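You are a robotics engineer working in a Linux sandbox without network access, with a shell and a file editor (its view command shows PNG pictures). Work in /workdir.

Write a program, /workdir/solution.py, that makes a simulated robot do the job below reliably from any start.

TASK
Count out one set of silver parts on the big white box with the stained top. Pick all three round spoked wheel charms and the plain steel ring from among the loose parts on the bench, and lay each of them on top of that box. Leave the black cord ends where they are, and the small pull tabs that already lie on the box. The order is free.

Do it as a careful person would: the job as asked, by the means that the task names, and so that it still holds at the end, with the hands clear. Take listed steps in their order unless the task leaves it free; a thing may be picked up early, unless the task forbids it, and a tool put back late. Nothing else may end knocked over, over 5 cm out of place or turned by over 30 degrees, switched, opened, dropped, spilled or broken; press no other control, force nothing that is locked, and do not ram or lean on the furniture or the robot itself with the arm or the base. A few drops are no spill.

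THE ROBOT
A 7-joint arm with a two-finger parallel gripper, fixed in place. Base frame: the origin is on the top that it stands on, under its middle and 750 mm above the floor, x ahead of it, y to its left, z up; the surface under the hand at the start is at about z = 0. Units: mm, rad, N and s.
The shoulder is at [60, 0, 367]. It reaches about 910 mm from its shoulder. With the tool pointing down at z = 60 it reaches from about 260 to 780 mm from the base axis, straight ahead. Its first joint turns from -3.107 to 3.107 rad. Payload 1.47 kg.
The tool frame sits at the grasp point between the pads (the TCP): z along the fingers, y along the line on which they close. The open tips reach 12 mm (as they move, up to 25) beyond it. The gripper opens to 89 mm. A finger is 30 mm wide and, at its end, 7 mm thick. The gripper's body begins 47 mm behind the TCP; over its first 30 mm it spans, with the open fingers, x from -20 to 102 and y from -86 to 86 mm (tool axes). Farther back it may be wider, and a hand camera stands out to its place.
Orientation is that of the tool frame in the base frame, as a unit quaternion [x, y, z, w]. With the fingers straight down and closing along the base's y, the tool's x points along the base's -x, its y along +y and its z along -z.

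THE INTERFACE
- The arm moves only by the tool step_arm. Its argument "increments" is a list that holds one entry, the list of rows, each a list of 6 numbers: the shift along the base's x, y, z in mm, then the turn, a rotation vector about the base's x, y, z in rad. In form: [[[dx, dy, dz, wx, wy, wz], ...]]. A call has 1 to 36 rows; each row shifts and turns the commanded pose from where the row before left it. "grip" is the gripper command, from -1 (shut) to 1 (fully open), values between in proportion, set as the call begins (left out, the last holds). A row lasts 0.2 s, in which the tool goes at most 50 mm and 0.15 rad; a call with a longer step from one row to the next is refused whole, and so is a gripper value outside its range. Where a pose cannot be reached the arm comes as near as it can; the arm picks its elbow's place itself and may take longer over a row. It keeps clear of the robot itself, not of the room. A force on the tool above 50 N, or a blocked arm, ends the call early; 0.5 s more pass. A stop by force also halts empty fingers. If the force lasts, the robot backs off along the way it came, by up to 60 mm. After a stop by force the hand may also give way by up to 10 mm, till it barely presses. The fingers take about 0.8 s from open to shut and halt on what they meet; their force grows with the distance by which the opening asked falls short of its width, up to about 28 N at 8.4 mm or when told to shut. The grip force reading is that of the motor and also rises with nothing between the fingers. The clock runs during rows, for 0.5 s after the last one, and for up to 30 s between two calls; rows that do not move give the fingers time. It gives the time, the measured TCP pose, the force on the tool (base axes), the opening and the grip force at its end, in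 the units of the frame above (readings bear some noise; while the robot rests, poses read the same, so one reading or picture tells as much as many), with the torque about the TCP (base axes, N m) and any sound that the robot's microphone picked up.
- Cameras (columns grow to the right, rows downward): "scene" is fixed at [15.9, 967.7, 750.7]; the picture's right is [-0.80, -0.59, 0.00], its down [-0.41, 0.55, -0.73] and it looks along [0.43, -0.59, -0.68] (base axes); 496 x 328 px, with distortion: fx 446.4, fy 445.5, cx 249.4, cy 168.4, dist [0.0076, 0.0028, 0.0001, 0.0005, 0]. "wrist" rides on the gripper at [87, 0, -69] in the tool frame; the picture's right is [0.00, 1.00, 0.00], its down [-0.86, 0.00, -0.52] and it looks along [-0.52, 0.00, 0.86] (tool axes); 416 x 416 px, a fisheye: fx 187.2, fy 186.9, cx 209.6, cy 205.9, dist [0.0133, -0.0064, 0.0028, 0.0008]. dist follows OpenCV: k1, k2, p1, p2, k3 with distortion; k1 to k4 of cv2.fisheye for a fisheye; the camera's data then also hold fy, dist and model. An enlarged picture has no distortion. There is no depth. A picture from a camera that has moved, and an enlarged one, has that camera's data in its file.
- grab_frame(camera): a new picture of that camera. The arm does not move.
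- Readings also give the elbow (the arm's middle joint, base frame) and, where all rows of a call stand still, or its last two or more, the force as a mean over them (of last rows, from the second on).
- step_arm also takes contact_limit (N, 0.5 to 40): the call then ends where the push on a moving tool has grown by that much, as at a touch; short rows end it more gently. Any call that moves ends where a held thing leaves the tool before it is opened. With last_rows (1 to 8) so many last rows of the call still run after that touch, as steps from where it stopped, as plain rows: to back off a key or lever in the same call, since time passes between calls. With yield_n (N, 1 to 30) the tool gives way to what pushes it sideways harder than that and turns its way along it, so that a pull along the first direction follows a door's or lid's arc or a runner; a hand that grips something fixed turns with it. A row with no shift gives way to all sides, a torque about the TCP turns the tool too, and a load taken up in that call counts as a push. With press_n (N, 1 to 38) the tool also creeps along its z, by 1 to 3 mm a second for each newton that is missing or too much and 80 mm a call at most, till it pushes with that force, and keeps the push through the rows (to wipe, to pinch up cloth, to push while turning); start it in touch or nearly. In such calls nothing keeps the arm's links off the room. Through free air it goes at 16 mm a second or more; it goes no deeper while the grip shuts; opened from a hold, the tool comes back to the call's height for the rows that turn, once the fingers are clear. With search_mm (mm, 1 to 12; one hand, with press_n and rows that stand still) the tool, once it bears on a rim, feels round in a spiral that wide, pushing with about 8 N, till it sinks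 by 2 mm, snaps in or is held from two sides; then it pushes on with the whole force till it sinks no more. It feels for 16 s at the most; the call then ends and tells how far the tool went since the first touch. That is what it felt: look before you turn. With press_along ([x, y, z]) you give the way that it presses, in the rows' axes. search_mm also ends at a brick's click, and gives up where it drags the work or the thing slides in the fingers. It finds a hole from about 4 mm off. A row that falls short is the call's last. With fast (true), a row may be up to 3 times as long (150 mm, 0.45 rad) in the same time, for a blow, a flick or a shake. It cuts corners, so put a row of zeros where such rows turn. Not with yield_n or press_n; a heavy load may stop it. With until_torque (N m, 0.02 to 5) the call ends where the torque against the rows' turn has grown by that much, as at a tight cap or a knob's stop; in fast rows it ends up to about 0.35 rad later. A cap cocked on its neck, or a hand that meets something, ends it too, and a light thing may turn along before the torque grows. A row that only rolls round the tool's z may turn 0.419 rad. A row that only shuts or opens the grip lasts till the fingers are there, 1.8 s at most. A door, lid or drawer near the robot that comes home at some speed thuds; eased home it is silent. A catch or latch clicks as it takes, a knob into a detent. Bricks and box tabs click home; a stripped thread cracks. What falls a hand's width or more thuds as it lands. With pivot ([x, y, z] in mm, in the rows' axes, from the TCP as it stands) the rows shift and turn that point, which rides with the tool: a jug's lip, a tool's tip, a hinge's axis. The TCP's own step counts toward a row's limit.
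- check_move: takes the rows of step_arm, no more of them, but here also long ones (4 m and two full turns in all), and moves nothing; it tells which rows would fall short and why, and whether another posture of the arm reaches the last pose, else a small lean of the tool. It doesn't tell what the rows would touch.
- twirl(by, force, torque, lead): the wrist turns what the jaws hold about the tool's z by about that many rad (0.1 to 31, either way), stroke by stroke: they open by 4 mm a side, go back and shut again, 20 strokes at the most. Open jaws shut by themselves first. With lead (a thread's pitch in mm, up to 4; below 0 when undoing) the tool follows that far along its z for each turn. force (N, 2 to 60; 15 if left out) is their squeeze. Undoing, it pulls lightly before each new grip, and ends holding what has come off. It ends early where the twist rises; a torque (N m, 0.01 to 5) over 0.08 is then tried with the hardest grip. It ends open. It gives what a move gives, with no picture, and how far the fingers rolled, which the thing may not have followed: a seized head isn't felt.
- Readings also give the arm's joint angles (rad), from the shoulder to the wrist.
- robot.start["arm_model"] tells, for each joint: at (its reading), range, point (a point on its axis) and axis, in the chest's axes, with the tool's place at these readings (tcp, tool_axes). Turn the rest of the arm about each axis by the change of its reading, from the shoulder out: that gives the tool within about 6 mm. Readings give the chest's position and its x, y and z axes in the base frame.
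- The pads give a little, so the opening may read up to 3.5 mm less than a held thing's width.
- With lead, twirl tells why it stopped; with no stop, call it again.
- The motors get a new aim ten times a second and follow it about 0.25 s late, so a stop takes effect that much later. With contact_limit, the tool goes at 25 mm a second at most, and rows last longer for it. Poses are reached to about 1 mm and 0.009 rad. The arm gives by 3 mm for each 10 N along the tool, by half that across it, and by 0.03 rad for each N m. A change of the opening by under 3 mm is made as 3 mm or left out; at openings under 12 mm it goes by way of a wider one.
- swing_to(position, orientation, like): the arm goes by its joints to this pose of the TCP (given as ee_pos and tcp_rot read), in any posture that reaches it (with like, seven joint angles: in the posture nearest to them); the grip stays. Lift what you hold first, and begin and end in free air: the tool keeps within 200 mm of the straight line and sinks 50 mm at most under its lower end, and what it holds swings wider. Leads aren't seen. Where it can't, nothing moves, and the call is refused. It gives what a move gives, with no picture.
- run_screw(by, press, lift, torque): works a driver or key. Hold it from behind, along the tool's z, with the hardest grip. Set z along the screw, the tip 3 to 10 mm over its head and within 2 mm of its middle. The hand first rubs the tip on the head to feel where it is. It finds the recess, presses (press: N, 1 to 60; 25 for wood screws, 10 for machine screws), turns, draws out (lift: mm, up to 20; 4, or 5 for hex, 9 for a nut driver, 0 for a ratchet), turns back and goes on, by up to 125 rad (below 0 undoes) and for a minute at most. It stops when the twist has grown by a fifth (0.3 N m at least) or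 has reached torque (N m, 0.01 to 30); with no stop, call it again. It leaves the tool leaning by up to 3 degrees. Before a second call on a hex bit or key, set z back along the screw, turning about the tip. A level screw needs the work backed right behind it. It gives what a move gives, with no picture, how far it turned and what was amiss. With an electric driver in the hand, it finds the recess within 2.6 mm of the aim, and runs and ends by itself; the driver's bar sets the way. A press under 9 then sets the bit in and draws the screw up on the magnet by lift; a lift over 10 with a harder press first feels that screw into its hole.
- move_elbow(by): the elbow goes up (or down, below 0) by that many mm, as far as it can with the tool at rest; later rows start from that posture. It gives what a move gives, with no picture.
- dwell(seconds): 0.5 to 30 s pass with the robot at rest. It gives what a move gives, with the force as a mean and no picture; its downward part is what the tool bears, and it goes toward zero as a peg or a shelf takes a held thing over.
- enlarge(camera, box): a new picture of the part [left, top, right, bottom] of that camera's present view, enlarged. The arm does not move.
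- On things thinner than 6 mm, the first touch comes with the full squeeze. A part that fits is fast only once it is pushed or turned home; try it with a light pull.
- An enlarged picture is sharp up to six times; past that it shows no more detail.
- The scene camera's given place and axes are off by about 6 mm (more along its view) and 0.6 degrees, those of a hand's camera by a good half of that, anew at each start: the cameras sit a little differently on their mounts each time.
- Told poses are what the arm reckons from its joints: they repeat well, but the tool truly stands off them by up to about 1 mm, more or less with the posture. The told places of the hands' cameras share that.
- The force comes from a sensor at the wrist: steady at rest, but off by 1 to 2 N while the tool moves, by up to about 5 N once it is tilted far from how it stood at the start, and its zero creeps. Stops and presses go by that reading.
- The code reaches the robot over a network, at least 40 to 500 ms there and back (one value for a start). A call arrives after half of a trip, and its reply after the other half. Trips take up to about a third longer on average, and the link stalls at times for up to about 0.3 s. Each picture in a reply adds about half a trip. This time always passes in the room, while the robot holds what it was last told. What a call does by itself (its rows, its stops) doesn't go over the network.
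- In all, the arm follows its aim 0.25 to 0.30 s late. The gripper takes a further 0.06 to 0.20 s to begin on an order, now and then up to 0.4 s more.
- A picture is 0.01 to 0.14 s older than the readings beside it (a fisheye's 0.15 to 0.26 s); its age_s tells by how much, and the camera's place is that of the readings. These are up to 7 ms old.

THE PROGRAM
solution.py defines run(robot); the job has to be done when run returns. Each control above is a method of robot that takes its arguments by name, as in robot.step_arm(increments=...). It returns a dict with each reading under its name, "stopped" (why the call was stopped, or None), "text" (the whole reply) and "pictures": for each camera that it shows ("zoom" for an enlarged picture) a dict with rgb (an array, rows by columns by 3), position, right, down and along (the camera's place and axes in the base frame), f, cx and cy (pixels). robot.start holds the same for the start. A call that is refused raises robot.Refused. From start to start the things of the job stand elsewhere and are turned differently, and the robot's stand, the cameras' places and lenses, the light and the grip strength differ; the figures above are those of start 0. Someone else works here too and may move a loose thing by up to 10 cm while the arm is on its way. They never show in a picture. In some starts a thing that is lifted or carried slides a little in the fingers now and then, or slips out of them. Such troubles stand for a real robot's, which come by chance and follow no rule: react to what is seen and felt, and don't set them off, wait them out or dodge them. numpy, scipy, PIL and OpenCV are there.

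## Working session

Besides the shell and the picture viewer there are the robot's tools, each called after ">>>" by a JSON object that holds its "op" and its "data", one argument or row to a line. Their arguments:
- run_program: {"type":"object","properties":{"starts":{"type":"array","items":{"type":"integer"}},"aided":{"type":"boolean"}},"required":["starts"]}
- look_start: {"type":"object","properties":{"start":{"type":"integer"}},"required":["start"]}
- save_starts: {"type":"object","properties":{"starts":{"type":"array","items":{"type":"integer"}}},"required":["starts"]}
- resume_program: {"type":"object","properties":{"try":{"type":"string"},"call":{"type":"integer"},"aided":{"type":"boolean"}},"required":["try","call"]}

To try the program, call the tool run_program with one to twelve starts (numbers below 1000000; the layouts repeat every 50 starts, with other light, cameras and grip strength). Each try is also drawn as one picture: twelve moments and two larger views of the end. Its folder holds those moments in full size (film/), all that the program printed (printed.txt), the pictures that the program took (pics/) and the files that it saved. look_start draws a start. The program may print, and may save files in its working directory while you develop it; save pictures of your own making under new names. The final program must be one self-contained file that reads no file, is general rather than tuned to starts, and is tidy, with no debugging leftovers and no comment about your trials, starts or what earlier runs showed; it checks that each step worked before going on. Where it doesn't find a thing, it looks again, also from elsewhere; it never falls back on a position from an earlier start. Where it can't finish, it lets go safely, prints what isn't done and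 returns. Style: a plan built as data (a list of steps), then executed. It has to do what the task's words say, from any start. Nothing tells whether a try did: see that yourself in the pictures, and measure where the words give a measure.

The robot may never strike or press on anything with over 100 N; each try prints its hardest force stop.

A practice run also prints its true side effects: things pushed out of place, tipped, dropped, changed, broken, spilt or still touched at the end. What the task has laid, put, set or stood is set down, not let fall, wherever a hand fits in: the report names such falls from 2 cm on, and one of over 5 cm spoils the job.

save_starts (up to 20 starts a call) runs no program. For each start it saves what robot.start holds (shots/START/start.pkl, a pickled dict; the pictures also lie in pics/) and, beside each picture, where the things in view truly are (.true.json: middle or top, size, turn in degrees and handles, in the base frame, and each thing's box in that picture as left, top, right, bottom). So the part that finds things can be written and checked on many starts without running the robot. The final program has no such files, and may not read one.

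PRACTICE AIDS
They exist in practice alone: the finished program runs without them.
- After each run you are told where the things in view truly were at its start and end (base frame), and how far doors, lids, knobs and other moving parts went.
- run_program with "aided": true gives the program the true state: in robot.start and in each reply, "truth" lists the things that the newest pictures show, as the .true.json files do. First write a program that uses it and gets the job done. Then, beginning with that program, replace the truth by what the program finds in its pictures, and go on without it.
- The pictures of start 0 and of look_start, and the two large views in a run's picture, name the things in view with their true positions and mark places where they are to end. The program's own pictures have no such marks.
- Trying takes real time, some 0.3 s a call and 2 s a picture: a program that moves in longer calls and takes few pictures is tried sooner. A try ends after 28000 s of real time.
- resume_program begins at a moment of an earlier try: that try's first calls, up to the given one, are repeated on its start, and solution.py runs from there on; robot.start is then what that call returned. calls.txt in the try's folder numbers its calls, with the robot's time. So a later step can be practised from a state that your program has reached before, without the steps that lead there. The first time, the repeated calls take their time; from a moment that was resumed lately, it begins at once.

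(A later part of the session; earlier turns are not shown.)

>>> {"op": "run_program", "data": {
  "starts": [51,52,54,55,57,58,61,63,65,66,67,68],
  "aided": true
}}

```text
start 51: the program ran to its end; ended at 305 s after 168 calls; force stops 0; side effects: none; picture: runs/024_start51/film.png
truly, at the start (base frame, mm): wheel charm middle [336.0, 299.0, 2.0], turned -132.0 degrees; white counting box top top [671.0, 651.0, 90.0], turned -93.0 degrees; wheel charm middle [307.0, 633.0, 2.0], turned 21.0 degrees; wheel charm middle [452.0, 320.0, 2.0], turned -85.0 degrees; steel ring middle [318.0, 544.0, 2.0], turned 110.0 degrees; cord end middle [270.0, 400.0, 5.0], turned -50.0 degrees; cord end middle [380.0, 530.0, 5.0], turned -90.0 degrees; cord end middle [545.0, 298.0, 9.0], turned 29.0 degrees; cord end middle [538.0, 371.0, 9.0], turned 84.0 degrees; cord end middle [544.0, 328.0, 9.0], turned -64.0 degrees; cord end middle [549.0, 312.0, 9.0], turned 11.0 degrees; zip pull tab middle [552.0, 334.0, 14.0], turned 64.0 degrees; cord end middle [555.0, 289.0, 9.0], turned 52.0 degrees; cord end middle [550.0, 363.0, 9.0], turned 72.0 degrees; cord end middle [545.0, 393.0, 9.0], turned 77.0 degrees
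truly, at the end (base frame, mm): wheel charm middle [649.0, 599.0, 92.0], turned -134.0 degrees; white counting box top top [671.0, 651.0, 90.0], turned -93.0 degrees; wheel charm middle [589.0, 615.0, 92.0], turned 19.0 degrees; wheel charm middle [619.0, 567.0, 92.0], turned -140.0 degrees; steel ring middle [582.0, 581.0, 92.0], turned 111.0 degrees; cord end middle [270.0, 400.0, 5.0], turned -50.0 degrees; cord end middle [545.0, 298.0, 9.0], turned 29.0 degrees; cord end middle [544.0, 328.0, 9.0], turned -64.0 degrees; cord end middle [549.0, 312.0, 9.0], turned 11.0 degrees; cord end middle [555.0, 289.0, 9.0], turned 52.0 degrees; zip pull tab middle [552.0, 334.0, 14.0], turned 64.0 degrees; cord end middle [538.0, 371.0, 9.0], turned 84.0 degrees; long zip puller middle [560.0, 341.0, 17.0], turned 2.0 degrees; cord end middle [569.0, 287.0, 9.0], turned 36.0 degrees; cord end middle [550.0, 363.0, 9.0], turned 72.0 degrees; cord end middle [575.0, 261.0, 9.0], turned -50.0 degrees
[168] steel ring: 1 of 1 on the box
[168] wheel charm: 3 of 3 on the box
calls 168 clock 304.9 slides 1

start 52: the program ran to its end; ended at 328 s after 178 calls; force stops 0; side effects: none; picture: runs/024_start52/film.png
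truly, at the start (base frame, mm): wheel charm middle [274.0, 214.0, 2.0], turned -38.0 degrees; white counting box top top [723.0, 340.0, 90.0], turned -138.0 degrees; wheel charm middle [445.0, 584.0, 2.0], turned -76.0 degrees; wheel charm middle [456.0, 510.0, 2.0], turned -159.0 degrees; steel ring middle [555.0, 548.0, 2.0], turned -34.0 degrees; long zip puller middle [425.0, 199.0, 17.0], turned -43.0 degrees; zip pull tab middle [452.0, 206.0, 16.0], turned -70.0 degrees; teardrop zip puller middle [463.0, 207.0, 14.0], turned 167.0 degrees; zip pull tab middle [423.0, 166.0, 15.0], turned 178.0 degrees; cord end middle [415.0, 175.0, 9.0], turned -134.0 degrees; zip pull tab middle [441.0, 168.0, 16.0], turned -35.0 degrees; zip pull tab middle [488.0, 222.0, 16.0], turned 125.0 degrees; long zip puller middle [461.0, 173.0, 18.0], turned -20.0 degrees; zip pull tab middle [505.0, 260.0, 14.0], turned 97.0 degrees; cord end middle [395.0, 142.0, 9.0], turned -1.0 degrees; long zip puller middle [474.0, 180.0, 14.0], turned -107.0 degrees
truly, at the end (base frame, mm): wheel charm middle [640.0, 311.0, 92.0], turned 165.0 degrees; white counting box top top [723.0, 340.0, 90.0], turned -138.0 degrees; wheel charm middle [654.0, 384.0, 92.0], turned -75.0 degrees; wheel charm middle [596.0, 341.0, 92.0], turned -149.0 degrees; steel ring middle [625.0, 364.0, 92.0], turned -35.0 degrees; open parts carton middle [526.0, 135.0, 72.0], turned -135.0 degrees; long zip puller middle [425.0, 199.0, 17.0], turned -43.0 degrees; zip pull tab middle [423.0, 166.0, 15.0], turned 178.0 degrees; zip pull tab middle [441.0, 168.0, 16.0], turned -35.0 degrees; zip pull tab middle [414.0, 199.0, 14.0], turned 19.0 degrees; zip pull tab middle [414.0, 118.0, 16.0], turned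 -160.0 degrees; zip pull tab middle [389.0, 128.0, 14.0], turned -36.0 degrees; long zip puller middle [461.0, 173.0, 18.0], turned -20.0 degrees; zip pull tab middle [441.0, 155.0, 13.0], turned -17.0 degrees; zip pull tab middle [452.0, 206.0, 16.0], turned -70.0 degrees; cord end middle [397.0, 186.0, 9.0], turned -34.0 degrees
[104] lay wheel charm 1 of 3 on the box: stopped in row 11: the held thing left the tool; the commanded pose is now the measured one
[178] steel ring: 1 of 1 on the box
[178] wheel charm: 3 of 3 on the box
calls 178 clock 327.5 slides 2

start 54: the program ran to its end; ended at 384 s after 183 calls; force stops 0; side effects: steel ring was dropped, not set down; steel ring was let fall 8 cm into its place; picture: runs/024_start54/film.png
truly, at the start (base frame, mm): wheel charm middle [447.0, 404.0, 2.0], turned -164.0 degrees; white counting box top top [671.0, 651.0, 90.0], turned -93.0 degrees; wheel charm middle [346.0, 455.0, 2.0], turned 33.0 degrees; wheel charm middle [421.0, 269.0, 2.0], turned -126.0 degrees
truly, at the end (base frame, mm): wheel charm middle [585.0, 578.0, 92.0], turned -169.0 degrees; white counting box top top [671.0, 651.0, 90.0], turned -93.0 degrees; wheel charm middle [628.0, 587.0, 92.0], turned 34.0 degrees; wheel charm middle [589.0, 620.0, 92.0], turned -131.0 degrees; steel ring middle [579.0, 544.0, 92.0], turned 62.0 degrees; cord end middle [270.0, 400.0, 5.0], turned -50.0 degrees; long zip puller middle [560.0, 341.0, 17.0], turned 2.0 degrees; cord end middle [570.0, 317.0, 9.0], turned -89.0 degrees; zip pull tab middle [556.0, 382.0, 11.0], turned -162.0 degrees; cord end middle [574.0, 303.0, 9.0], turned 24.0 degrees; cord end middle [566.0, 354.0, 9.0], turned -4.0 degrees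; zip pull tab middle [582.0, 317.0, 15.0], turned -137.0 degrees; cord end middle [579.0, 279.0, 9.0], turned 44.0 degrees; zip pull tab middle [585.0, 266.0, 14.0], turned 9.0 degrees; zip pull tab middle [574.0, 365.0, 16.0], turned -25.0 degrees; cord end middle [380.0, 530.0, 5.0], turned -90.0 degrees
[68] lay steel ring 1 of 1 on the box: the fingers did not touch down at the expected height
[183] steel ring: 1 of 1 on the box
[183] wheel charm: 3 of 3 on the box
calls 183 clock 384.3 slides 2

start 55: the program ran to its end; ended at 358 s after 179 calls; force stops 0; side effects: none; picture: runs/024_start55/film.png
truly, at the start (base frame, mm): wheel charm middle [360.0, 439.0, 2.0], turned 39.0 degrees; white counting box top top [723.0, 340.0, 90.0], turned -138.0 degrees; wheel charm middle [559.0, 504.0, 2.0], turned 96.0 degrees; wheel charm middle [230.0, 347.0, 2.0], turned -7.0 degrees; steel ring middle [313.0, 404.0, 2.0], turned 169.0 degrees; cord end middle [262.0, 446.0, 5.0], turned -95.0 degrees; cord end middle [431.0, 460.0, 5.0], turned -135.0 degrees
truly, at the end (base frame, mm): wheel charm middle [655.0, 331.0, 92.0], turned 29.0 degrees; white counting box top top [723.0, 340.0, 90.0], turned -138.0 degrees; wheel charm middle [654.0, 386.0, 92.0], turned 107.0 degrees; wheel charm middle [610.0, 344.0, 92.0], turned -42.0 degrees; steel ring middle [580.0, 323.0, 92.0], turned 169.0 degrees; open parts carton middle [526.0, 135.0, 72.0], turned -135.0 degrees; long zip puller middle [425.0, 199.0, 17.0], turned -43.0 degrees; zip pull tab middle [423.0, 166.0, 15.0], turned 178.0 degrees; zip pull tab middle [441.0, 168.0, 16.0], turned -35.0 degrees; zip pull tab middle [414.0, 199.0, 14.0], turned 19.0 degrees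; zip pull tab middle [414.0, 118.0, 16.0], turned -160.0 degrees; zip pull tab middle [389.0, 128.0, 14.0], turned -36.0 degrees; long zip puller middle [461.0, 173.0, 18.0], turned -20.0 degrees; zip pull tab middle [441.0, 155.0, 13.0], turned -17.0 degrees; zip pull tab middle [452.0, 206.0, 16.0], turned -70.0 degrees; cord end middle [397.0, 186.0, 9.0], turned -34.0 degrees
[115] lay wheel charm 2 of 3 on the box: stopped in row 9: the held thing left the tool; the commanded pose is now the measured one
[179] steel ring: 1 of 1 on the box
[179] wheel charm: 3 of 3 on the box
calls 179 clock 357.5 slides 0

start 57: the program ran to its end; ended at 820 s after 427 calls; force stops 0; side effects: steel ring was dropped, not set down; steel ring was let fall 5 cm into its place; picture: runs/024_start57/film.png
truly, at the start (base frame, mm): wheel charm middle [397.0, 272.0, 2.0], turned 107.0 degrees; white counting box top top [671.0, 651.0, 90.0], turned -93.0 degrees; wheel charm middle [304.0, 545.0, 2.0], turned 26.0 degrees; wheel charm middle [407.0, 356.0, 2.0], turned 51.0 degrees; steel ring middle [441.0, 577.0, 2.0], turned 16.0 degrees; cord end middle [270.0, 400.0, 5.0], turned -50.0 degrees; cord end middle [380.0, 530.0, 5.0], turned -90.0 degrees
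truly, at the end (base frame, mm): wheel charm middle [629.0, 565.0, 92.0], turned 93.0 degrees; white counting box top top [671.0, 651.0, 90.0], turned -93.0 degrees; wheel charm middle [593.0, 621.0, 92.0], turned 25.0 degrees; wheel charm middle [586.0, 580.0, 92.0], turned 38.0 degrees; steel ring middle [482.0, 778.0, 2.0], turned -144.0 degrees; cord end middle [270.0, 400.0, 5.0], turned -50.0 degrees; cord end middle [380.0, 530.0, 5.0], turned -90.0 degrees; long zip puller middle [560.0, 341.0, 17.0], turned 2.0 degrees; cord end middle [555.0, 289.0, 9.0], turned 52.0 degrees; zip pull tab middle [574.0, 365.0, 16.0], turned -25.0 degrees; teardrop zip puller middle [581.0, 374.0, 14.0], turned -148.0 degrees; cord end middle [579.0, 279.0, 9.0], turned 44.0 degrees; zip pull tab middle [585.0, 266.0, 14.0], turned 9.0 degrees; zip pull tab middle [593.0, 331.0, 16.0], turned 10.0 degrees
[65] lay steel ring 1 of 1 on the box: stopped in row 8: the held thing left the tool; the commanded pose is now the measured one
[180] Not done: lay steel ring 1 of 1 on the box
[194] lay wheel charm 1 of 3 on the box: stopped in row 18: the held thing left the tool; the commanded pose is now the measured one
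[361] count 1 steel ring on the box: the hand cannot get at a steel ring
[367] count 1 steel ring on the box: the hand cannot get at a steel ring
[373] count 1 steel ring on the box: the hand cannot get at a steel ring
[379] count 1 steel ring on the box: the hand cannot get at a steel ring
[385] count 1 steel ring on the box: the hand cannot get at a steel ring
[406] count 1 steel ring on the box: the hand did not get there
[426] Not done: count 1 steel ring on the box
[427] steel ring: 0 of 1 on the box - the job is not done
[427] wheel charm: 3 of 3 on the box
calls 427 clock 820.2 slides 7

start 58: the program ran to its end; ended at 319 s after 179 calls; force stops 0; side effects: none; picture: runs/024_start58/film.png
truly, at the start (base frame, mm): wheel charm middle [300.0, 273.0, 2.0], turned 97.0 degrees; white counting box top top [723.0, 340.0, 90.0], turned -138.0 degrees; wheel charm middle [477.0, 482.0, 2.0], turned -166.0 degrees; wheel charm middle [342.0, 471.0, 2.0], turned -167.0 degrees; steel ring middle [254.0, 289.0, 2.0], turned 27.0 degrees; zip pull tab middle [617.0, 276.0, 91.0], turned -65.0 degrees; cord end middle [464.0, 262.0, 9.0], turned -20.0 degrees; zip pull tab middle [451.0, 230.0, 11.0], turned 153.0 degrees; cord end middle [452.0, 246.0, 9.0], turned 32.0 degrees; zip pull tab middle [452.0, 206.0, 16.0], turned -70.0 degrees; zip pull tab middle [488.0, 222.0, 16.0], turned 125.0 degrees; zip pull tab middle [505.0, 260.0, 14.0], turned 97.0 degrees; cord end middle [430.0, 235.0, 9.0], turned 39.0 degrees; cord end middle [481.0, 255.0, 9.0], turned -75.0 degrees; long zip puller middle [425.0, 199.0, 17.0], turned -43.0 degrees; cord end middle [490.0, 282.0, 9.0], turned -96.0 degrees
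truly, at the end (base frame, mm): wheel charm middle [641.0, 309.0, 92.0], turned 23.0 degrees; white counting box top top [723.0, 340.0, 90.0], turned -138.0 degrees; wheel charm middle [612.0, 350.0, 92.0], turned -166.0 degrees; wheel charm middle [655.0, 386.0, 92.0], turned -168.0 degrees; steel ring middle [583.0, 330.0, 92.0], turned 68.0 degrees; open parts carton middle [526.0, 135.0, 72.0], turned -135.0 degrees; long zip puller middle [425.0, 199.0, 17.0], turned -43.0 degrees; zip pull tab middle [423.0, 166.0, 15.0], turned 178.0 degrees; zip pull tab middle [441.0, 168.0, 16.0], turned -35.0 degrees; zip pull tab middle [414.0, 199.0, 14.0], turned 19.0 degrees; zip pull tab middle [414.0, 118.0, 16.0], turned -160.0 degrees; zip pull tab middle [389.0, 128.0, 14.0], turned -36.0 degrees; long zip puller middle [461.0, 173.0, 18.0], turned -20.0 degrees; zip pull tab middle [441.0, 155.0, 13.0], turned -17.0 degrees; zip pull tab middle [452.0, 206.0, 16.0], turned -70.0 degrees; cord end middle [397.0, 186.0, 9.0], turned -34.0 degrees
[65] lay steel ring 1 of 1 on the box: stopped in row 8: the held thing left the tool; the commanded pose is now the measured one
[179] steel ring: 1 of 1 on the box
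[179] wheel charm: 3 of 3 on the box
calls 179 clock 319.1 slides 0

start 61: the program ran to its end; ended at 277 s after 152 calls; force stops 0; side effects: none; picture: runs/024_start61/film.png
truly, at the start (base frame, mm): wheel charm middle [361.0, 264.0, 2.0], turned 151.0 degrees; white counting box top top [671.0, 651.0, 90.0], turned -93.0 degrees; wheel charm middle [343.0, 330.0, 2.0], turned 126.0 degrees; wheel charm middle [441.0, 501.0, 2.0], turned -30.0 degrees; steel ring middle [314.0, 424.0, 2.0], turned 158.0 degrees; cord end middle [270.0, 400.0, 5.0], turned -50.0 degrees; cord end middle [380.0, 530.0, 5.0], turned -90.0 degrees; cord end middle [599.0, 281.0, 9.0], turned -36.0 degrees; zip pull tab middle [609.0, 276.0, 16.0], turned -115.0 degrees; zip pull tab middle [618.0, 285.0, 15.0], turned 164.0 degrees; teardrop zip puller middle [611.0, 314.0, 12.0], turned 80.0 degrees; small glue bottle middle [590.0, 113.0, 9.0], turned -109.0 degrees; long zip puller middle [604.0, 348.0, 18.0], turned 25.0 degrees; zip pull tab middle [628.0, 334.0, 15.0], turned -33.0 degrees; zip pull tab middle [630.0, 312.0, 10.0], turned -1.0 degrees; zip pull tab middle [643.0, 283.0, 15.0], turned 39.0 degrees
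truly, at the end (base frame, mm): wheel charm middle [610.0, 566.0, 92.0], turned 148.0 degrees; white counting box top top [671.0, 651.0, 90.0], turned -93.0 degrees; wheel charm middle [639.0, 599.0, 92.0], turned 118.0 degrees; wheel charm middle [587.0, 621.0, 92.0], turned -94.0 degrees; steel ring middle [580.0, 583.0, 92.0], turned 157.0 degrees; cord end middle [270.0, 400.0, 5.0], turned -50.0 degrees; long zip puller middle [560.0, 341.0, 17.0], turned 2.0 degrees; cord end middle [569.0, 287.0, 9.0], turned 36.0 degrees; cord end middle [575.0, 261.0, 9.0], turned -50.0 degrees; cord end middle [570.0, 317.0, 9.0], turned -89.0 degrees; cord end middle [574.0, 303.0, 9.0], turned 24.0 degrees; zip pull tab middle [585.0, 266.0, 14.0], turned 9.0 degrees; cord end middle [579.0, 279.0, 9.0], turned 44.0 degrees; zip pull tab middle [582.0, 317.0, 15.0], turned -137.0 degrees; zip pull tab middle [556.0, 382.0, 11.0], turned -162.0 degrees; cord end middle [566.0, 354.0, 9.0], turned -4.0 degrees
[152] steel ring: 1 of 1 on the box
[152] wheel charm: 3 of 3 on the box
calls 152 clock 276.6 slides 0

start 63: the program ran to its end; ended at 338 s after 176 calls; force stops 0; side effects: none; picture: runs/024_start63/film.png
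truly, at the start (base frame, mm): wheel charm middle [372.0, 443.0, 2.0], turned -37.0 degrees; white counting box top top [723.0, 340.0, 90.0], turned -138.0 degrees; wheel charm middle [377.0, 387.0, 2.0], turned 3.0 degrees; wheel charm middle [438.0, 516.0, 2.0], turned 117.0 degrees; steel ring middle [312.0, 240.0, 2.0], turned -136.0 degrees; open parts carton middle [526.0, 135.0, 72.0], turned -135.0 degrees; zip pull tab middle [443.0, 99.0, 15.0], turned -6.0 degrees; zip pull tab middle [465.0, 63.0, 14.0], turned -175.0 degrees; zip pull tab middle [457.0, 97.0, 14.0], turned -50.0 degrees; zip pull tab middle [481.0, 100.0, 14.0], turned -151.0 degrees; zip pull tab middle [494.0, 71.0, 14.0], turned 139.0 degrees; zip pull tab middle [484.0, 49.0, 14.0], turned -150.0 degrees; zip pull tab middle [502.0, 93.0, 15.0], turned -24.0 degrees; zip pull tab middle [426.0, 118.0, 15.0], turned 119.0 degrees; zip pull tab middle [414.0, 118.0, 16.0], turned -160.0 degrees; zip pull tab middle [504.0, 104.0, 15.0], turned -12.0 degrees
truly, at the end (base frame, mm): wheel charm middle [639.0, 373.0, 92.0], turned -69.0 degrees; white counting box top top [723.0, 340.0, 90.0], turned -138.0 degrees; wheel charm middle [694.0, 321.0, 92.0], turned 3.0 degrees; wheel charm middle [609.0, 347.0, 92.0], turned 117.0 degrees; steel ring middle [579.0, 326.0, 92.0], turned -178.0 degrees; open parts carton middle [526.0, 135.0, 72.0], turned -135.0 degrees; zip pull tab middle [414.0, 118.0, 16.0], turned -160.0 degrees; zip pull tab middle [423.0, 166.0, 15.0], turned 178.0 degrees; zip pull tab middle [441.0, 168.0, 16.0], turned -35.0 degrees; zip pull tab middle [426.0, 118.0, 15.0], turned 119.0 degrees; zip pull tab middle [389.0, 128.0, 14.0], turned -36.0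 degrees; long zip puller middle [425.0, 199.0, 17.0], turned -43.0 degrees; long zip puller middle [461.0, 173.0, 18.0], turned -20.0 degrees; zip pull tab middle [441.0, 155.0, 13.0], turned -17.0 degrees; teardrop zip puller middle [442.0, 144.0, 12.0], turned 35.0 degrees; zip pull tab middle [414.0, 199.0, 14.0], turned 19.0 degrees
[176] steel ring: 1 of 1 on the box
[176] wheel charm: 3 of 3 on the box
calls 176 clock 338.0 slides 1

start 65: the program ran to its end; ended at 309 s after 172 calls; force stops 0; side effects: none; picture: runs/024_start65/film.png
truly, at the start (base frame, mm): wheel charm middle [240.0, 300.0, 2.0], turned 134.0 degrees; white counting box top top [723.0, 340.0, 90.0], turned -138.0 degrees; wheel charm middle [351.0, 367.0, 2.0], turned -87.0 degrees; wheel charm middle [287.0, 327.0, 2.0], turned -176.0 degrees; steel ring middle [554.0, 535.0, 2.0], turned -29.0 degrees; zip pull tab middle [617.0, 276.0, 91.0], turned -65.0 degrees; zip pull tab middle [452.0, 206.0, 16.0], turned -70.0 degrees; zip pull tab middle [451.0, 230.0, 11.0], turned 153.0 degrees; long zip puller middle [425.0, 199.0, 17.0], turned -43.0 degrees; zip pull tab middle [488.0, 222.0, 16.0], turned 125.0 degrees; cord end middle [452.0, 246.0, 9.0], turned 32.0 degrees; cord end middle [464.0, 262.0, 9.0], turned -20.0 degrees; cord end middle [430.0, 235.0, 9.0], turned 39.0 degrees; teardrop zip puller middle [463.0, 207.0, 14.0], turned 167.0 degrees; zip pull tab middle [505.0, 260.0, 14.0], turned 97.0 degrees; zip pull tab middle [414.0, 199.0, 14.0], turned 19.0 degrees
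truly, at the end (base frame, mm): wheel charm middle [687.0, 316.0, 92.0], turned 119.0 degrees; white counting box top top [723.0, 340.0, 90.0], turned -138.0 degrees; wheel charm middle [589.0, 327.0, 92.0], turned -87.0 degrees; wheel charm middle [630.0, 326.0, 92.0], turned -180.0 degrees; steel ring middle [632.0, 373.0, 92.0], turned -25.0 degrees; open parts carton middle [526.0, 135.0, 72.0], turned -135.0 degrees; zip pull tab middle [414.0, 118.0, 16.0], turned -160.0 degrees; zip pull tab middle [423.0, 166.0, 15.0], turned 178.0 degrees; zip pull tab middle [441.0, 168.0, 16.0], turned -35.0 degrees; zip pull tab middle [426.0, 118.0, 15.0], turned 119.0 degrees; zip pull tab middle [389.0, 128.0, 14.0], turned -36.0 degrees; long zip puller middle [425.0, 199.0, 17.0], turned -43.0 degrees; long zip puller middle [461.0, 173.0, 18.0], turned -20.0 degrees; zip pull tab middle [441.0, 155.0, 13.0], turned -17.0 degrees; teardrop zip puller middle [442.0, 144.0, 12.0], turned 35.0 degrees; zip pull tab middle [414.0, 199.0, 14.0], turned 19.0 degrees
[172] steel ring: 1 of 1 on the box
[172] wheel charm: 3 of 3 on the box
calls 172 clock 308.6 slides 2

start 66: the program ran to its end; ended at 294 s after 168 calls; force stops 0; side effects: none; picture: runs/024_start66/film.png
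truly, at the start (base frame, mm): wheel charm middle [297.0, 236.0, 2.0], turned -78.0 degrees; white counting box top top [723.0, 340.0, 90.0], turned -138.0 degrees; wheel charm middle [429.0, 405.0, 2.0], turned 48.0 degrees; wheel charm middle [404.0, 519.0, 2.0], turned 94.0 degrees; steel ring middle [441.0, 563.0, 2.0], turned 119.0 degrees; cord end middle [262.0, 445.0, 5.0], turned -95.0 degrees; cord end middle [384.0, 179.0, 9.0], turned -16.0 degrees; cord end middle [385.0, 166.0, 9.0], turned 7.0 degrees; cord end middle [431.0, 460.0, 5.0], turned -135.0 degrees; cord end middle [395.0, 142.0, 9.0], turned -1.0 degrees; zip pull tab middle [389.0, 128.0, 14.0], turned -36.0 degrees; zip pull tab middle [414.0, 118.0, 16.0], turned -160.0 degrees; teardrop zip puller middle [442.0, 144.0, 12.0], turned 35.0 degrees; small glue bottle middle [285.0, 16.0, 9.0], turned -154.0 degrees; zip pull tab middle [454.0, 129.0, 10.0], turned -46.0 degrees; zip pull tab middle [443.0, 99.0, 15.0], turned -6.0 degrees
truly, at the end (base frame, mm): wheel charm middle [702.0, 303.0, 92.0], turned -125.0 degrees; white counting box top top [723.0, 340.0, 90.0], turned -138.0 degrees; wheel charm middle [635.0, 371.0, 92.0], turned 33.0 degrees; wheel charm middle [681.0, 350.0, 92.0], turned 95.0 degrees; steel ring middle [604.0, 350.0, 92.0], turned 119.0 degrees; open parts carton middle [526.0, 134.0, 72.0], turned -135.0 degrees; zip pull tab middle [414.0, 118.0, 16.0], turned -160.0 degrees; zip pull tab middle [423.0, 166.0, 15.0], turned 178.0 degrees; zip pull tab middle [441.0, 168.0, 16.0], turned -35.0 degrees; zip pull tab middle [426.0, 118.0, 15.0], turned 119.0 degrees; zip pull tab middle [389.0, 128.0, 14.0], turned -36.0 degrees; long zip puller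 middle [425.0, 199.0, 17.0], turned -43.0 degrees; long zip puller middle [461.0, 173.0, 18.0], turned -20.0 degrees; zip pull tab middle [442.0, 155.0, 13.0], turned -17.0 degrees; teardrop zip puller middle [442.0, 144.0, 12.0], turned 35.0 degrees; zip pull tab middle [414.0, 199.0, 14.0], turned 19.0 degrees
[168] steel ring: 1 of 1 on the box
[168] wheel charm: 3 of 3 on the box
calls 168 clock 293.9 slides 1

start 67: the program ran to its end; ended at 268 s after 152 calls; force stops 0; side effects: none; picture: runs/024_start67/film.png
truly, at the start (base frame, mm): wheel charm middle [414.0, 314.0, 2.0], turned 117.0 degrees; white counting box top top [671.0, 651.0, 90.0], turned -93.0 degrees; wheel charm middle [398.0, 425.0, 2.0], turned -166.0 degrees; wheel charm middle [319.0, 336.0, 2.0], turned 24.0 degrees; steel ring middle [353.0, 233.0, 2.0], turned 14.0 degrees; cord end middle [270.0, 400.0, 5.0], turned -50.0 degrees; cord end middle [380.0, 530.0, 5.0], turned -90.0 degrees
truly, at the end (base frame, mm): wheel charm middle [616.0, 565.0, 92.0], turned 111.0 degrees; white counting box top top [671.0, 651.0, 90.0], turned -93.0 degrees; wheel charm middle [588.0, 624.0, 92.0], turned -166.0 degrees; wheel charm middle [638.0, 600.0, 92.0], turned 23.0 degrees; steel ring middle [581.0, 584.0, 92.0], turned 13.0 degrees; cord end middle [270.0, 400.0, 5.0], turned -50.0 degrees; cord end middle [545.0, 298.0, 9.0], turned 29.0 degrees; cord end middle [549.0, 312.0, 9.0], turned 11.0 degrees; cord end middle [555.0, 289.0, 9.0], turned 52.0 degrees; long zip puller middle [560.0, 341.0, 17.0], turned 2.0 degrees; cord end middle [569.0, 287.0, 9.0], turned 36.0 degrees; cord end middle [575.0, 261.0, 9.0], turned -50.0 degrees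; cord end middle [570.0, 317.0, 9.0], turned -89.0 degrees; cord end middle [574.0, 303.0, 9.0], turned 24.0 degrees; zip pull tab middle [585.0, 266.0, 14.0], turned 9.0 degrees; cord end middle [579.0, 279.0, 9.0], turned 44.0 degrees
[152] steel ring: 1 of 1 on the box
[152] wheel charm: 3 of 3 on the box
calls 152 clock 268.2 slides 0

start 68: the program ran to its end; ended at 303 s after 152 calls; force stops 0; side effects: none; picture: runs/024_start68/film.png
truly, at the start (base frame, mm): wheel charm middle [362.0, 225.0, 2.0], turned 5.0 degrees; white counting box top top [671.0, 651.0, 90.0], turned -93.0 degrees; wheel charm middle [392.0, 465.0, 2.0], turned -41.0 degrees; wheel charm middle [348.0, 316.0, 2.0], turned -100.0 degrees; steel ring middle [383.0, 291.0, 2.0], turned 13.0 degrees; small glue bottle middle [590.0, 113.0, 9.0], turned -109.0 degrees; blue tissue pack middle [714.0, 120.0, 23.0]
truly, at the end (base frame, mm): wheel charm middle [651.0, 609.0, 92.0], turned 10.0 degrees; white counting box top top [671.0, 651.0, 90.0], turned -93.0 degrees; wheel charm middle [589.0, 601.0, 92.0], turned -40.0 degrees; wheel charm middle [636.0, 568.0, 92.0], turned -105.0 degrees; steel ring middle [582.0, 565.0, 92.0], turned -61.0 degrees; cord end middle [270.0, 400.0, 5.0], turned -50.0 degrees; long zip puller middle [560.0, 341.0, 17.0], turned 2.0 degrees; cord end middle [569.0, 287.0, 9.0], turned 36.0 degrees; cord end middle [575.0, 261.0, 9.0], turned -50.0 degrees; cord end middle [570.0, 317.0, 9.0], turned -89.0 degrees; cord end middle [574.0, 303.0, 9.0], turned 24.0 degrees; zip pull tab middle [585.0, 266.0, 14.0], turned 9.0 degrees; cord end middle [579.0, 279.0, 9.0], turned 44.0 degrees; zip pull tab middle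 [582.0, 317.0, 15.0], turned -137.0 degrees; zip pull tab middle [556.0, 382.0, 11.0], turned -162.0 degrees; cord end middle [566.0, 354.0, 9.0], turned -4.0 degrees
[152] steel ring: 1 of 1 on the box
[152] wheel charm: 3 of 3 on the box
calls 152 clock 303.1 slides 0
```

```bash
cd /workdir; grep -v "POSTURE" runs/024_start54/log.txt | cut -c1-250 | sed -n 1,60p; echo; grep -v "POSTURE" runs/024_start57/log.txt | cut -c1-230 | sed -n 8,70p
```

```text
[1 t=0.0] SPOT [682.   640.     1.52] 1100
[7 t=10.0] box [669.81 647.21   1.51] [-1.19 -3.79]  tabs 599
[11 t=19.5] bench [436. 676.] 145 
[15 t=25.7] bench [444. 484.] 145 wh(344,449)s0.78e[2.2 5.5] wh(445,398)s0.74e[2. 6.] co(378,525)
[19 t=33.5] bench [216. 648.] 145 wh(344,449)s0.78e[2.2 5.5] wh(445,398)s0.74e[2. 6.] co(378,525)
[23 t=41.4] bench [176. 420.] 145 co(270,394) wh(344,449)s0.78e[2.2 5.5] wh(445,398)s0.74e[2. 6.] co(378,525)
[27 t=48.7] bench [432. 276.] 145 wh(448,399)s0.84e[-0.8  5.2] wh(422,264)s0.78e[-0.8  5.4] st(333,353)s0.77e[-1.4  4.2] co(270,394) wh(344,449)s0.78e[2.2 5.5] co(378,525)
[30 t=59.5] near [('wh', [0.7, 5.1], 0.9, '[1.4 0.5]')]
[35 t=69.1] near [('wh', [-0.1, 1.4], 0.77, '[2.3 4.1]')]
[38 t=73.6] near [('wh', [-0.2, 2.0], 0.79, '[2.4 3.5]')]
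[41 t=79.8] near [('wh', [3.2, 0.8], 0.76, '[-1.1  4.8]')]
[44 t=84.2] near [('wh', [3.0, 0.7], 0.87, '[-0.8  4.8]')]
[47 t=90.4] near [('wh', [4.5, 4.3], 0.87, '[-2.3  1.3]')]
[47 t=90.4] mount [-0.39 -1.62 -1.17] [ 0.09 -0.05 -0.07] 0.2 6
[53 t=98.1] box [670.73 649.17   1.52] [-0.27 -1.83]  tabs 476
[57 t=108.3] bench [333.41 352.76] 105 wh(346,453)s0.85e[-0.   2.2] co(270,398) st(332,356)s0.76e[0.1 1. ] wh(448,399)s0.84e[-0.8  5.2] wh(422,264)s0.78e[-0.8  5.4] co(378,525)
[57 t=108.3] lay [581.14 563.74  93.12   1.09   0.21]
[57 t=108.3] grasp steel ring [331.9  355.99   0.     1.09   0.  ]
[57 t=108.3] route [[331.9, 356.0, 16.0, 1.1, 0.0], [356.5, 359.9, 16.0, 1.1, 0.0], [476.0, 640.2, 19.1, 1.1, 0.2], [476.0, 640.2, 109.1, 1.1, 0.2], [581.1, 563.7, 109.1, 1.1, 0.2]]
[60 t=122.7] send 31 {'contact_limit': 4} -> [331.81 355.56  24.7    1.09   0.  ] gap 37.2 F [0.0, 0.1, 0.1] 
[62 t=124.1] near [('st', [0.1, 0.6], 0.62, '[-0.   0.4]')]
[63 t=126.2] send 3 {'contact_limit': 4} -> [332.21 356.01  11.6    1.09   0.  ] gap 37.2 F [0.0, 0.2, 0.3] 
[64 t=128.4] send 7 {'contact_limit': 3} -> [331.91 356.61   0.3    1.09   0.  ] gap 37.2 F [-0.2, 0.5, 0.5] stopped in row 6: the force on the tool changed by as much a
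[66 t=132.4] send 5 {'press_n': 4, 'grip': -1} -> [332.5  357.2    0.9    1.09   0.  ] gap 22.8 F [0.9, -0.8, 3.2] 
[68 t=138.1] send 8 {'contact_limit': 3} -> [580.65 563.32 105.91   1.09   0.21] gap 4.0 F [-0.2, 0.1, 1.1] stopped in row 3: the force on the tool changed by as much a
[68 t=138.1] PRINT lay steel ring 1 of 1 on the box: the fingers did not touch down at the expected height
[77 t=146.2] box [670.07 649.59   1.52] [-0.93 -1.41] st(553,543)s0.75e[0.3 1.9] tabs 506
[77 t=146.2] SLIDE (array([557.18, 556.89,  97.88,   1.25,   0.26]), array([40.,  0.]))
[80 t=161.2] send 16 {'contact_limit': 4} -> [556.4  553.9  104.81   1.25   0.26] gap 0.0 F [-0.2, -0.1, 0.3] 
[81 t=163.3] send 6 {'contact_limit': 3} -> [557.8  557.8   95.41   1.25   0.26] gap 0.0 F [-0.4, 0.1, 0.5] stopped in row 6: the force on the tool changed by as much a
[82 t=166.4] send 11 {'press_n': 3, 'press_along': [0, 0, -1]} -> [597.1  557.3   97.31   1.25   0.26] gap 0.0 F [-1.3, 0.7, 3.3] 
[91 t=174.0] box [670.12 648.8    1.52] [-0.88 -2.2 ] st(578,542)s0.73e[0.8 2.4] tabs 599
[95 t=184.7] bench [447.77 398.76] 105 wh(447,402)s0.81e[0.2 2.3] wh(346,453)s0.85e[-0.   2.2] co(270,398) wh(422,264)s0.78e[-0.8  5.4] co(378,525)
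[95 t=184.7] lay [586.31 578.09  93.88   0.83   0.26]
[95 t=184.7] grasp wheel charm None
[95 t=184.7] SLIDE (array([460.51, 398.33,   9.13,   2.9 ,  -0.35]), array([-38.64,  10.35]))
[98 t=204.3] send 35 {'contact_limit': 4} -> [460.09 399.29  15.06   2.9   -0.35] gap 0.0 F [-0.1, 0.6, -0.1] 
[99 t=206.1] send 5 {'contact_limit': 3} -> [459.54 398.59   8.74   2.9   -0.35] gap 0.0 F [-0.4, 0.7, 0.3] stopped in row 4: the force on the tool changed by as much a
[100 t=209.0] send 10 {'press_n': 3, 'press_along': [0, 0, -1]} -> [421.59 408.89   8.96   2.9   -0.35] gap 0.0 F [0.9, 0.3, 2.6] 
[107 t=219.2] bench [427.51 406.89] 120 wh(418,411)s0.85e[0.6 2.2] wh(346,453)s0.85e[0.1 2. ] co(270,398) wh(422,264)s0.78e[-0.8  5.4] co(378,525)
[111 t=225.9] bench [418.4  410.76] 105 wh(418,411)s0.86e[0.8 2.3] wh(345,453)s0.82e[0.6 2.1] co(270,398) wh(422,264)s0.78e[-0.8  5.4] co(378,525)
[111 t=225.9] lay [586.31 578.09  93.88   0.83   0.26]
[111 t=225.9] grasp wheel charm [418.2  410.68   0.     0.83   0.  ]
[111 t=225.9] route [[418.2, 410.7, 16.0, 0.8, 0.0], [481.1, 654.5, 21.6, 0.8, 0.4], [481.1, 654.5, 111.6, 0.8, 0.4], [586.3, 578.1, 109.9, 0.8, 0.3]]
[114 t=240.8] send 31 {'contact_limit': 4} -> [417.74 410.92  25.3    0.83   0.  ] gap 46.8 F [-0.2, -0.1, 0.0] 
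[116 t=242.2] near [('wh', [0.8, 1.0], 0.78, '[0.  1.3]')]
[117 t=244.3] send 3 {'contact_limit': 4} -> [419.04 411.72  12.     0.83   0.  ] gap 46.8 F [0.0, 0.2, 0.2] 
[118 t=246.4] send 7 {'contact_limit': 3} -> [418.4  410.8   -0.9    0.83   0.  ] gap 46.8 F [-0.2, -0.5, 0.9] stopped in row 7: the force on the tool changed by as much a
[120 t=250.4] send 5 {'press_n': 4, 'grip': -1} -> [419.34 411.82   0.6    0.83   0.  ] gap 32.4 F [0.5, 0.2, 3.9] 
[122 t=256.6] send 8 {'contact_limit': 3} -> [585.85 579.02  94.7    0.83   0.26] gap 32.4 F [0.0, 0.2, 0.4] stopped in row 8: the force on the tool changed by as much a
[132 t=266.5] box [670.43 648.78   1.52] [-0.57 -2.22] wh(585,577)s0.85e[0.7 2.3] st(578,542)s0.75e[0.9 2.5] tabs 481
[136 t=277.7] bench [345.43 452.94] 105 wh(346,453)s0.85e[0.3 2.1] co(270,398) co(380,528) wh(422,264)s0.78e[-0.8  5.4]
[136 t=277.7] lay [627.09 585.96  96.1    0.8    0.42]
[136 t=277.7] grasp wheel charm [345.72 452.93   0.     0.8    0.  ]
[136 t=277.7] route [[345.7, 452.9, 16.0, 0.8, 0.0], [436.4, 519.4, 16.0, 0.8, 0.0], [489.6, 685.9, 22.7, 0.8, 0.5], [489.6, 685.9, 112.7, 0.8, 0.5], [627.1, 586.0, 112.1, 0.8, 0.4]]
[139 t=292.9] send 31 {'contact_limit': 4} -> [345.59 452.69  24.9    0.8   -0.  ] gap 47.2 F [-0.3, -0.3, 0.1] 
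[141 t=294.3] near [('wh', [0.4, 0.8], 0.76, '[-0.1  1.3]')]
[142 t=296.4] send 3 {'contact_limit': 4} -> [345.63 454.16  12.3    0.81   0.  ] gap 47.2 F [-0.3, 0.0, 0.2] 
[143 t=298.6] send 7 {'contact_limit': 3} -> [345.93 452.16  -1.     0.8    0.  ] gap 47.2 F [-0.3, -0.3, 0.7] stopped in row 7: the force on the tool changed by as much a
[145 t=302.6] send 5 {'press_n': 4, 'grip': -1} -> [346.94 453.22   0.6    0.8    0.  ] gap 33.6 F [-0.6, -0.4, 4.2] 

[30 t=49.9] near [('wh', [10.7, 4.9], 0.84, '[-4.  -2.1]')]
[33 t=55.1] near [('wh', [3.5, 10.3], 0.77, '[ 3.1 -7.5]')]
[36 t=58.8] near [('wh', [5.2, 7.1], 0.78, '[ 1.4 -4.4]')]
[39 t=64.2] near [('wh', [-0.2, 3.1], 0.75, '[ 6.8 -0.4]')]
[42 t=67.8] near [('wh', [-0.5, 1.6], 0.8, '[7.2 1.2]')]
[45 t=73.1] near [('wh', [5.9, -2.4], 0.8, '[0.7 5.2]')]
[45 t=73.1] mount [ 4.85 -0.09 -4.98] [-0.07  0.13  0.07] 0.28 6
[51 t=79.2] box [669.95 651.48   1.52] [-1.05  0.48]  tabs 495
[55 t=86.7] bench [433.41 576.86] 105 co(379,531) st(439,578)s0.80e[ 1.5 -0.7] wh(400,353)s0.82e[6.6 2.8] wh(390,270)s0.80e[6.5 2. ] wh(296,545)s0.85e[ 8.5 -0. ] co(262,402)
[55 t=86.7] lay [581.39 580.72  93.88   0.84   0.26]
[55 t=86.7] grasp steel ring [439.49 577.75   0.     0.84   0.  ]
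[55 t=86.7] route [[439.5, 577.7, 16.0, 0.8, 0.0], [476.2, 657.1, 21.6, 0.8, 0.4], [476.2, 657.1, 111.6, 0.8, 0.4], [581.4, 580.7, 109.9, 0.8, 0.3]]
[58 t=99.7] send 31 {'contact_limit': 4} -> [439.79 578.45  24.7    0.84   0.01] gap 36.8 F [-0.3, 0.0, -0.4] 
[60 t=100.8] near [('st', [0.1, 0.8], 0.73, '[ 1.4 -1.5]')]
[61 t=102.3] send 3 {'contact_limit': 4} -> [439.69 577.95  12.2    0.84   0.01] gap 36.8 F [-0.1, 0.1, -0.1] 
[62 t=104.2] send 7 {'contact_limit': 3} -> [439.33 578.62   0.3    0.84  -0.  ] gap 37.1 F [0.2, -0.1, 0.3] stopped in row 6: the force on the tool changed by as much a
[64 t=107.6] send 5 {'press_n': 4, 'grip': -1} -> [440.5  579.2    0.9    0.84   0.  ] gap 22.3 F [0.3, 0.1, 4.1] 
[65 t=110.2] send 10 {} -> [500.72 637.38 108.15   0.84   0.35] gap 0.0 F [-0.4, 0.1, -0.2] stopped in row 8: the held thing left the tool; the commande
[65 t=110.2] GO FAILED to [581.39 580.72 109.88   0.84   0.26] at [500.72 637.38 108.15   0.84   0.35] az 0.9658206864341681 wrist 637.150781877948 J [1.182, 1.11, -0.351, 1.066, 0.374, 0.674, -0.019] elbow [185.1, 256.1, 452.9] c
[65 t=110.2] PRINT lay steel ring 1 of 1 on the box: stopped in row 8: the held thing left the tool; the commanded pose is now the measured one
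[74 t=117.8] box [669.81 652.89   1.52] [-1.19  1.89]  tabs 434
[78 t=126.7] bench [448. 620.] 145 co(379,531) wh(400,353)s0.82e[6.6 2.8] wh(390,270)s0.80e[6.5 2. ] wh(296,545)s0.85e[ 8.5 -0. ] co(262,402)
[82 t=133.7] bench [428. 396.] 145 wh(406,356)s0.74e[ 1.4 -0.2] wh(396,272)s0.66e[ 1.5 -0.1] co(379,530) wh(296,545)s0.85e[ 8.5 -0. ] co(262,402)
[86 t=140.6] bench [224. 640.] 145 wh(303,545)s0.68e[ 1.5 -0.2] wh(406,356)s0.74e[ 1.4 -0.2] wh(396,272)s0.66e[ 1.5 -0.1] co(379,530) co(262,402)
[90 t=147.7] bench [204. 412.] 145 co(269,400) wh(303,545)s0.68e[ 1.5 -0.2] wh(406,356)s0.74e[ 1.4 -0.2] wh(396,272)s0.66e[ 1.5 -0.1] co(379,530)
[94 t=154.8] bench [376. 204.] 145 wh(395,272)s0.85e[ 1.6 -0.3] co(269,400) wh(303,545)s0.68e[ 1.5 -0.2] wh(406,356)s0.74e[ 1.4 -0.2] co(379,530)
[98 t=162.9] bench [308. 740.] 145 wh(395,272)s0.85e[ 1.6 -0.3] co(269,400) wh(303,545)s0.68e[ 1.5 -0.2] wh(406,356)s0.74e[ 1.4 -0.2] co(379,530)
[102 t=172.4] bench [544. 136.] 145 wh(395,272)s0.85e[ 1.6 -0.3] co(269,400) wh(303,545)s0.68e[ 1.5 -0.2] wh(406,356)s0.74e[ 1.4 -0.2] co(379,530)
[108 t=184.8] bench [120. 752.] 145 wh(395,272)s0.85e[ 1.6 -0.3] co(269,400) wh(303,545)s0.68e[ 1.5 -0.2] wh(406,356)s0.74e[ 1.4 -0.2] co(379,530)
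[112 t=192.3] bench [164. 232.] 145 wh(395,272)s0.85e[ 1.6 -0.3] co(269,400) wh(303,545)s0.68e[ 1.5 -0.2] wh(406,356)s0.74e[ 1.4 -0.2] co(379,530)
[116 t=199.0] bench [ 64. 524.] 145 wh(395,272)s0.85e[ 1.6 -0.3] co(269,400) wh(303,545)s0.68e[ 1.5 -0.2] wh(406,356)s0.74e[ 1.4 -0.2] co(379,530)
[116 t=199.0] TOPPLE (array([ 33.15, 457.97]), array([ 0.13, -0.99])) (array([ 37.05, 428.22,  13.  ,  -0.99,   0.  ]), array([ 32.89, 459.95,  13.  ,  -0.99,   0.  ]))
[119 t=216.5] send 34 {'contact_limit': 4} -> [ 37.2  427.59  13.4   -0.98   0.01] gap 0.0 F [-0.1, 0.1, 0.0] 
[120 t=218.5] send 7 {'contact_limit': 4} -> [ 32.97 459.87  13.3   -0.99  -0.01] gap 0.0 F [0.0, 0.1, 0.0] 
[126 t=228.5] bench [ 33.15 457.97] 120 wh(395,272)s0.85e[ 1.6 -0.3] co(269,400) wh(303,545)s0.68e[ 1.5 -0.2] wh(406,356)s0.74e[ 1.4 -0.2] co(379,530)
[130 t=235.2] bench [260. 452.] 145 wh(303,546)s0.83e[ 1.4 -0.7] co(269,401) co(378,530) wh(395,272)s0.85e[ 1.6 -0.3] wh(406,356)s0.74e[ 1.4 -0.2]
[134 t=242.2] bench [444. 436.] 145 wh(405,356)s0.69e[ 1.5 -0.1] co(379,530) wh(303,546)s0.83e[ 1.4 -0.7] co(269,401) wh(395,272)s0.85e[ 1.6 -0.3]
[138 t=250.1] bench [436. 200.] 145 wh(395,273)s0.78e[ 1.8 -0.8] co(515,284) wh(405,356)s0.69e[ 1.5 -0.1] co(379,530) wh(303,546)s0.83e[ 1.4 -0.7] co(269,401)
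[142 t=257.2] bench [576.  32.] 145 wh(395,273)s0.78e[ 1.8 -0.8] co(515,284) wh(405,356)s0.69e[ 1.5 -0.1] co(379,530) wh(303,546)s0.83e[ 1.4 -0.7] co(269,401)
[146 t=264.5] bench [336.  76.] 145 wh(395,273)s0.78e[ 1.8 -0.8] co(515,284) wh(405,356)s0.69e[ 1.5 -0.1] co(379,530) wh(303,546)s0.83e[ 1.4 -0.7] co(269,401)
[152 t=273.0] box [669.85 652.12   1.52] [-1.15  1.12]  tabs 443
[156 t=284.1] bench [448. 620.] 145 co(379,530) wh(395,273)s0.78e[ 1.8 -0.8] co(515,284) wh(405,356)s0.69e[ 1.5 -0.1] wh(303,546)s0.83e[ 1.4 -0.7] co(269,401)
[160 t=291.2] bench [428. 396.] 145 wh(406,356)s0.74e[ 1.4 -0.2] wh(396,273)s0.74e[ 1.3 -0.6] co(378,530) co(515,284) wh(303,546)s0.83e[ 1.4 -0.7] co(269,401)
[164 t=298.4] bench [224. 640.] 145 wh(303,546)s0.65e[ 1.4 -0.6] wh(406,356)s0.74e[ 1.4 -0.2] wh(396,273)s0.74e[ 1.3 -0.6] co(378,530) co(515,284) co(269,401)
[168 t=305.6] bench [204. 412.] 145 co(268,400) wh(303,546)s0.65e[ 1.4 -0.6] wh(406,356)s0.74e[ 1.4 -0.2] wh(396,273)s0.74e[ 1.3 -0.6] co(378,530) co(515,284)
[172 t=313.3] bench [436. 176.] 145 wh(396,272)s0.87e[ 1.3 -0.1] co(268,400) wh(303,546)s0.65e[ 1.4 -0.6] wh(406,356)s0.74e[ 1.4 -0.2] co(378,530)
[176 t=322.3] bench [308. 740.] 145 wh(396,272)s0.87e[ 1.3 -0.1] co(268,400) wh(303,546)s0.65e[ 1.4 -0.6] wh(406,356)s0.74e[ 1.4 -0.2] co(378,530)
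[180 t=330.4] bench [240. 216.] 145 wh(396,272)s0.87e[ 1.3 -0.1] co(268,400) wh(303,546)s0.65e[ 1.4 -0.6] wh(406,356)s0.74e[ 1.4 -0.2] co(378,530)
[180 t=330.4] PRINT Not done: lay steel ring 1 of 1 on the box
[184 t=336.8] bench [395.71 272.13] 105 wh(395,272)s0.80e[ 1.5 -0.4] wh(405,357)s0.80e[ 1.5 -0.6] co(268,400) wh(303,546)s0.65e[ 1.4 -0.6] co(378,530)
[184 t=336.8] lay [586.04 581.41  93.88   0.84   0.26]
[184 t=336.8] grasp wheel charm [395.49 272.42   0.     0.84   0.  ]
[184 t=336.8] route [[395.5, 272.4, 16.0, 0.8, 0.0], [340.8, 326.9, 16.0, 0.8, 0.0], [480.9, 657.8, 21.6, 0.8, 0.4], [480.9, 657.8, 111.6, 0.8, 0.4], [586.0, 581.4, 109.9, 0.8, 0.3]]
[187 t=353.8] send 31 {'contact_limit': 4} -> [395.61 272.    25.2    0.84   0.  ] gap 47.3 F [-0.2, 0.0, 0.4] 
[189 t=354.9] near [('wh', [-0.1, 0.4], 0.75, '[ 1.6 -0.8]')]
[190 t=356.5] send 3 {'contact_limit': 4} -> [395.56 272.78  10.9    0.84  -0.  ] gap 47.3 F [0.3, 0.0, 0.3] 
[191 t=358.4] send 6 {'contact_limit': 3} -> [395.76 272.98  -0.8    0.84  -0.  ] gap 47.3 F [-0.2, -0.2, 0.6] stopped in row 6: the force on the tool changed by as much a
[193 t=361.9] send 5 {'press_n': 4, 'grip': -1} -> [396.54 272.92   0.6    0.83   0.  ] gap 33.6 F [1.6, 0.6, 2.8] 
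[194 t=366.5] HEARD ['heard: thud']
[194 t=366.5] send 18 {} -> [582.72 581.99 108.43   0.84   0.26] gap 0.0 F [-0.1, 0.2, 0.0] stopped in row 18: the held thing left the tool; the command
[194 t=366.5] GO FAILED to [586.04 581.41 109.88   0.84   0.26] at [582.72 581.99 108.43   0.84   0.26] az 0.8390031466461415 wrist 640.7708348984035 J [0.796, 1.23, 0.105, 0.754, -0.117, 0.899, 0.042] elbow [262.0, 213.9, 416.1] 
[194 t=366.5] PRINT lay wheel charm 1 of 3 on the box: stopped in row 18: the held thing left the tool; the commanded pose is now the measured one
[203 t=373.0] box [670.14 652.1    1.52] [-0.86  1.1 ]  tabs 422
```

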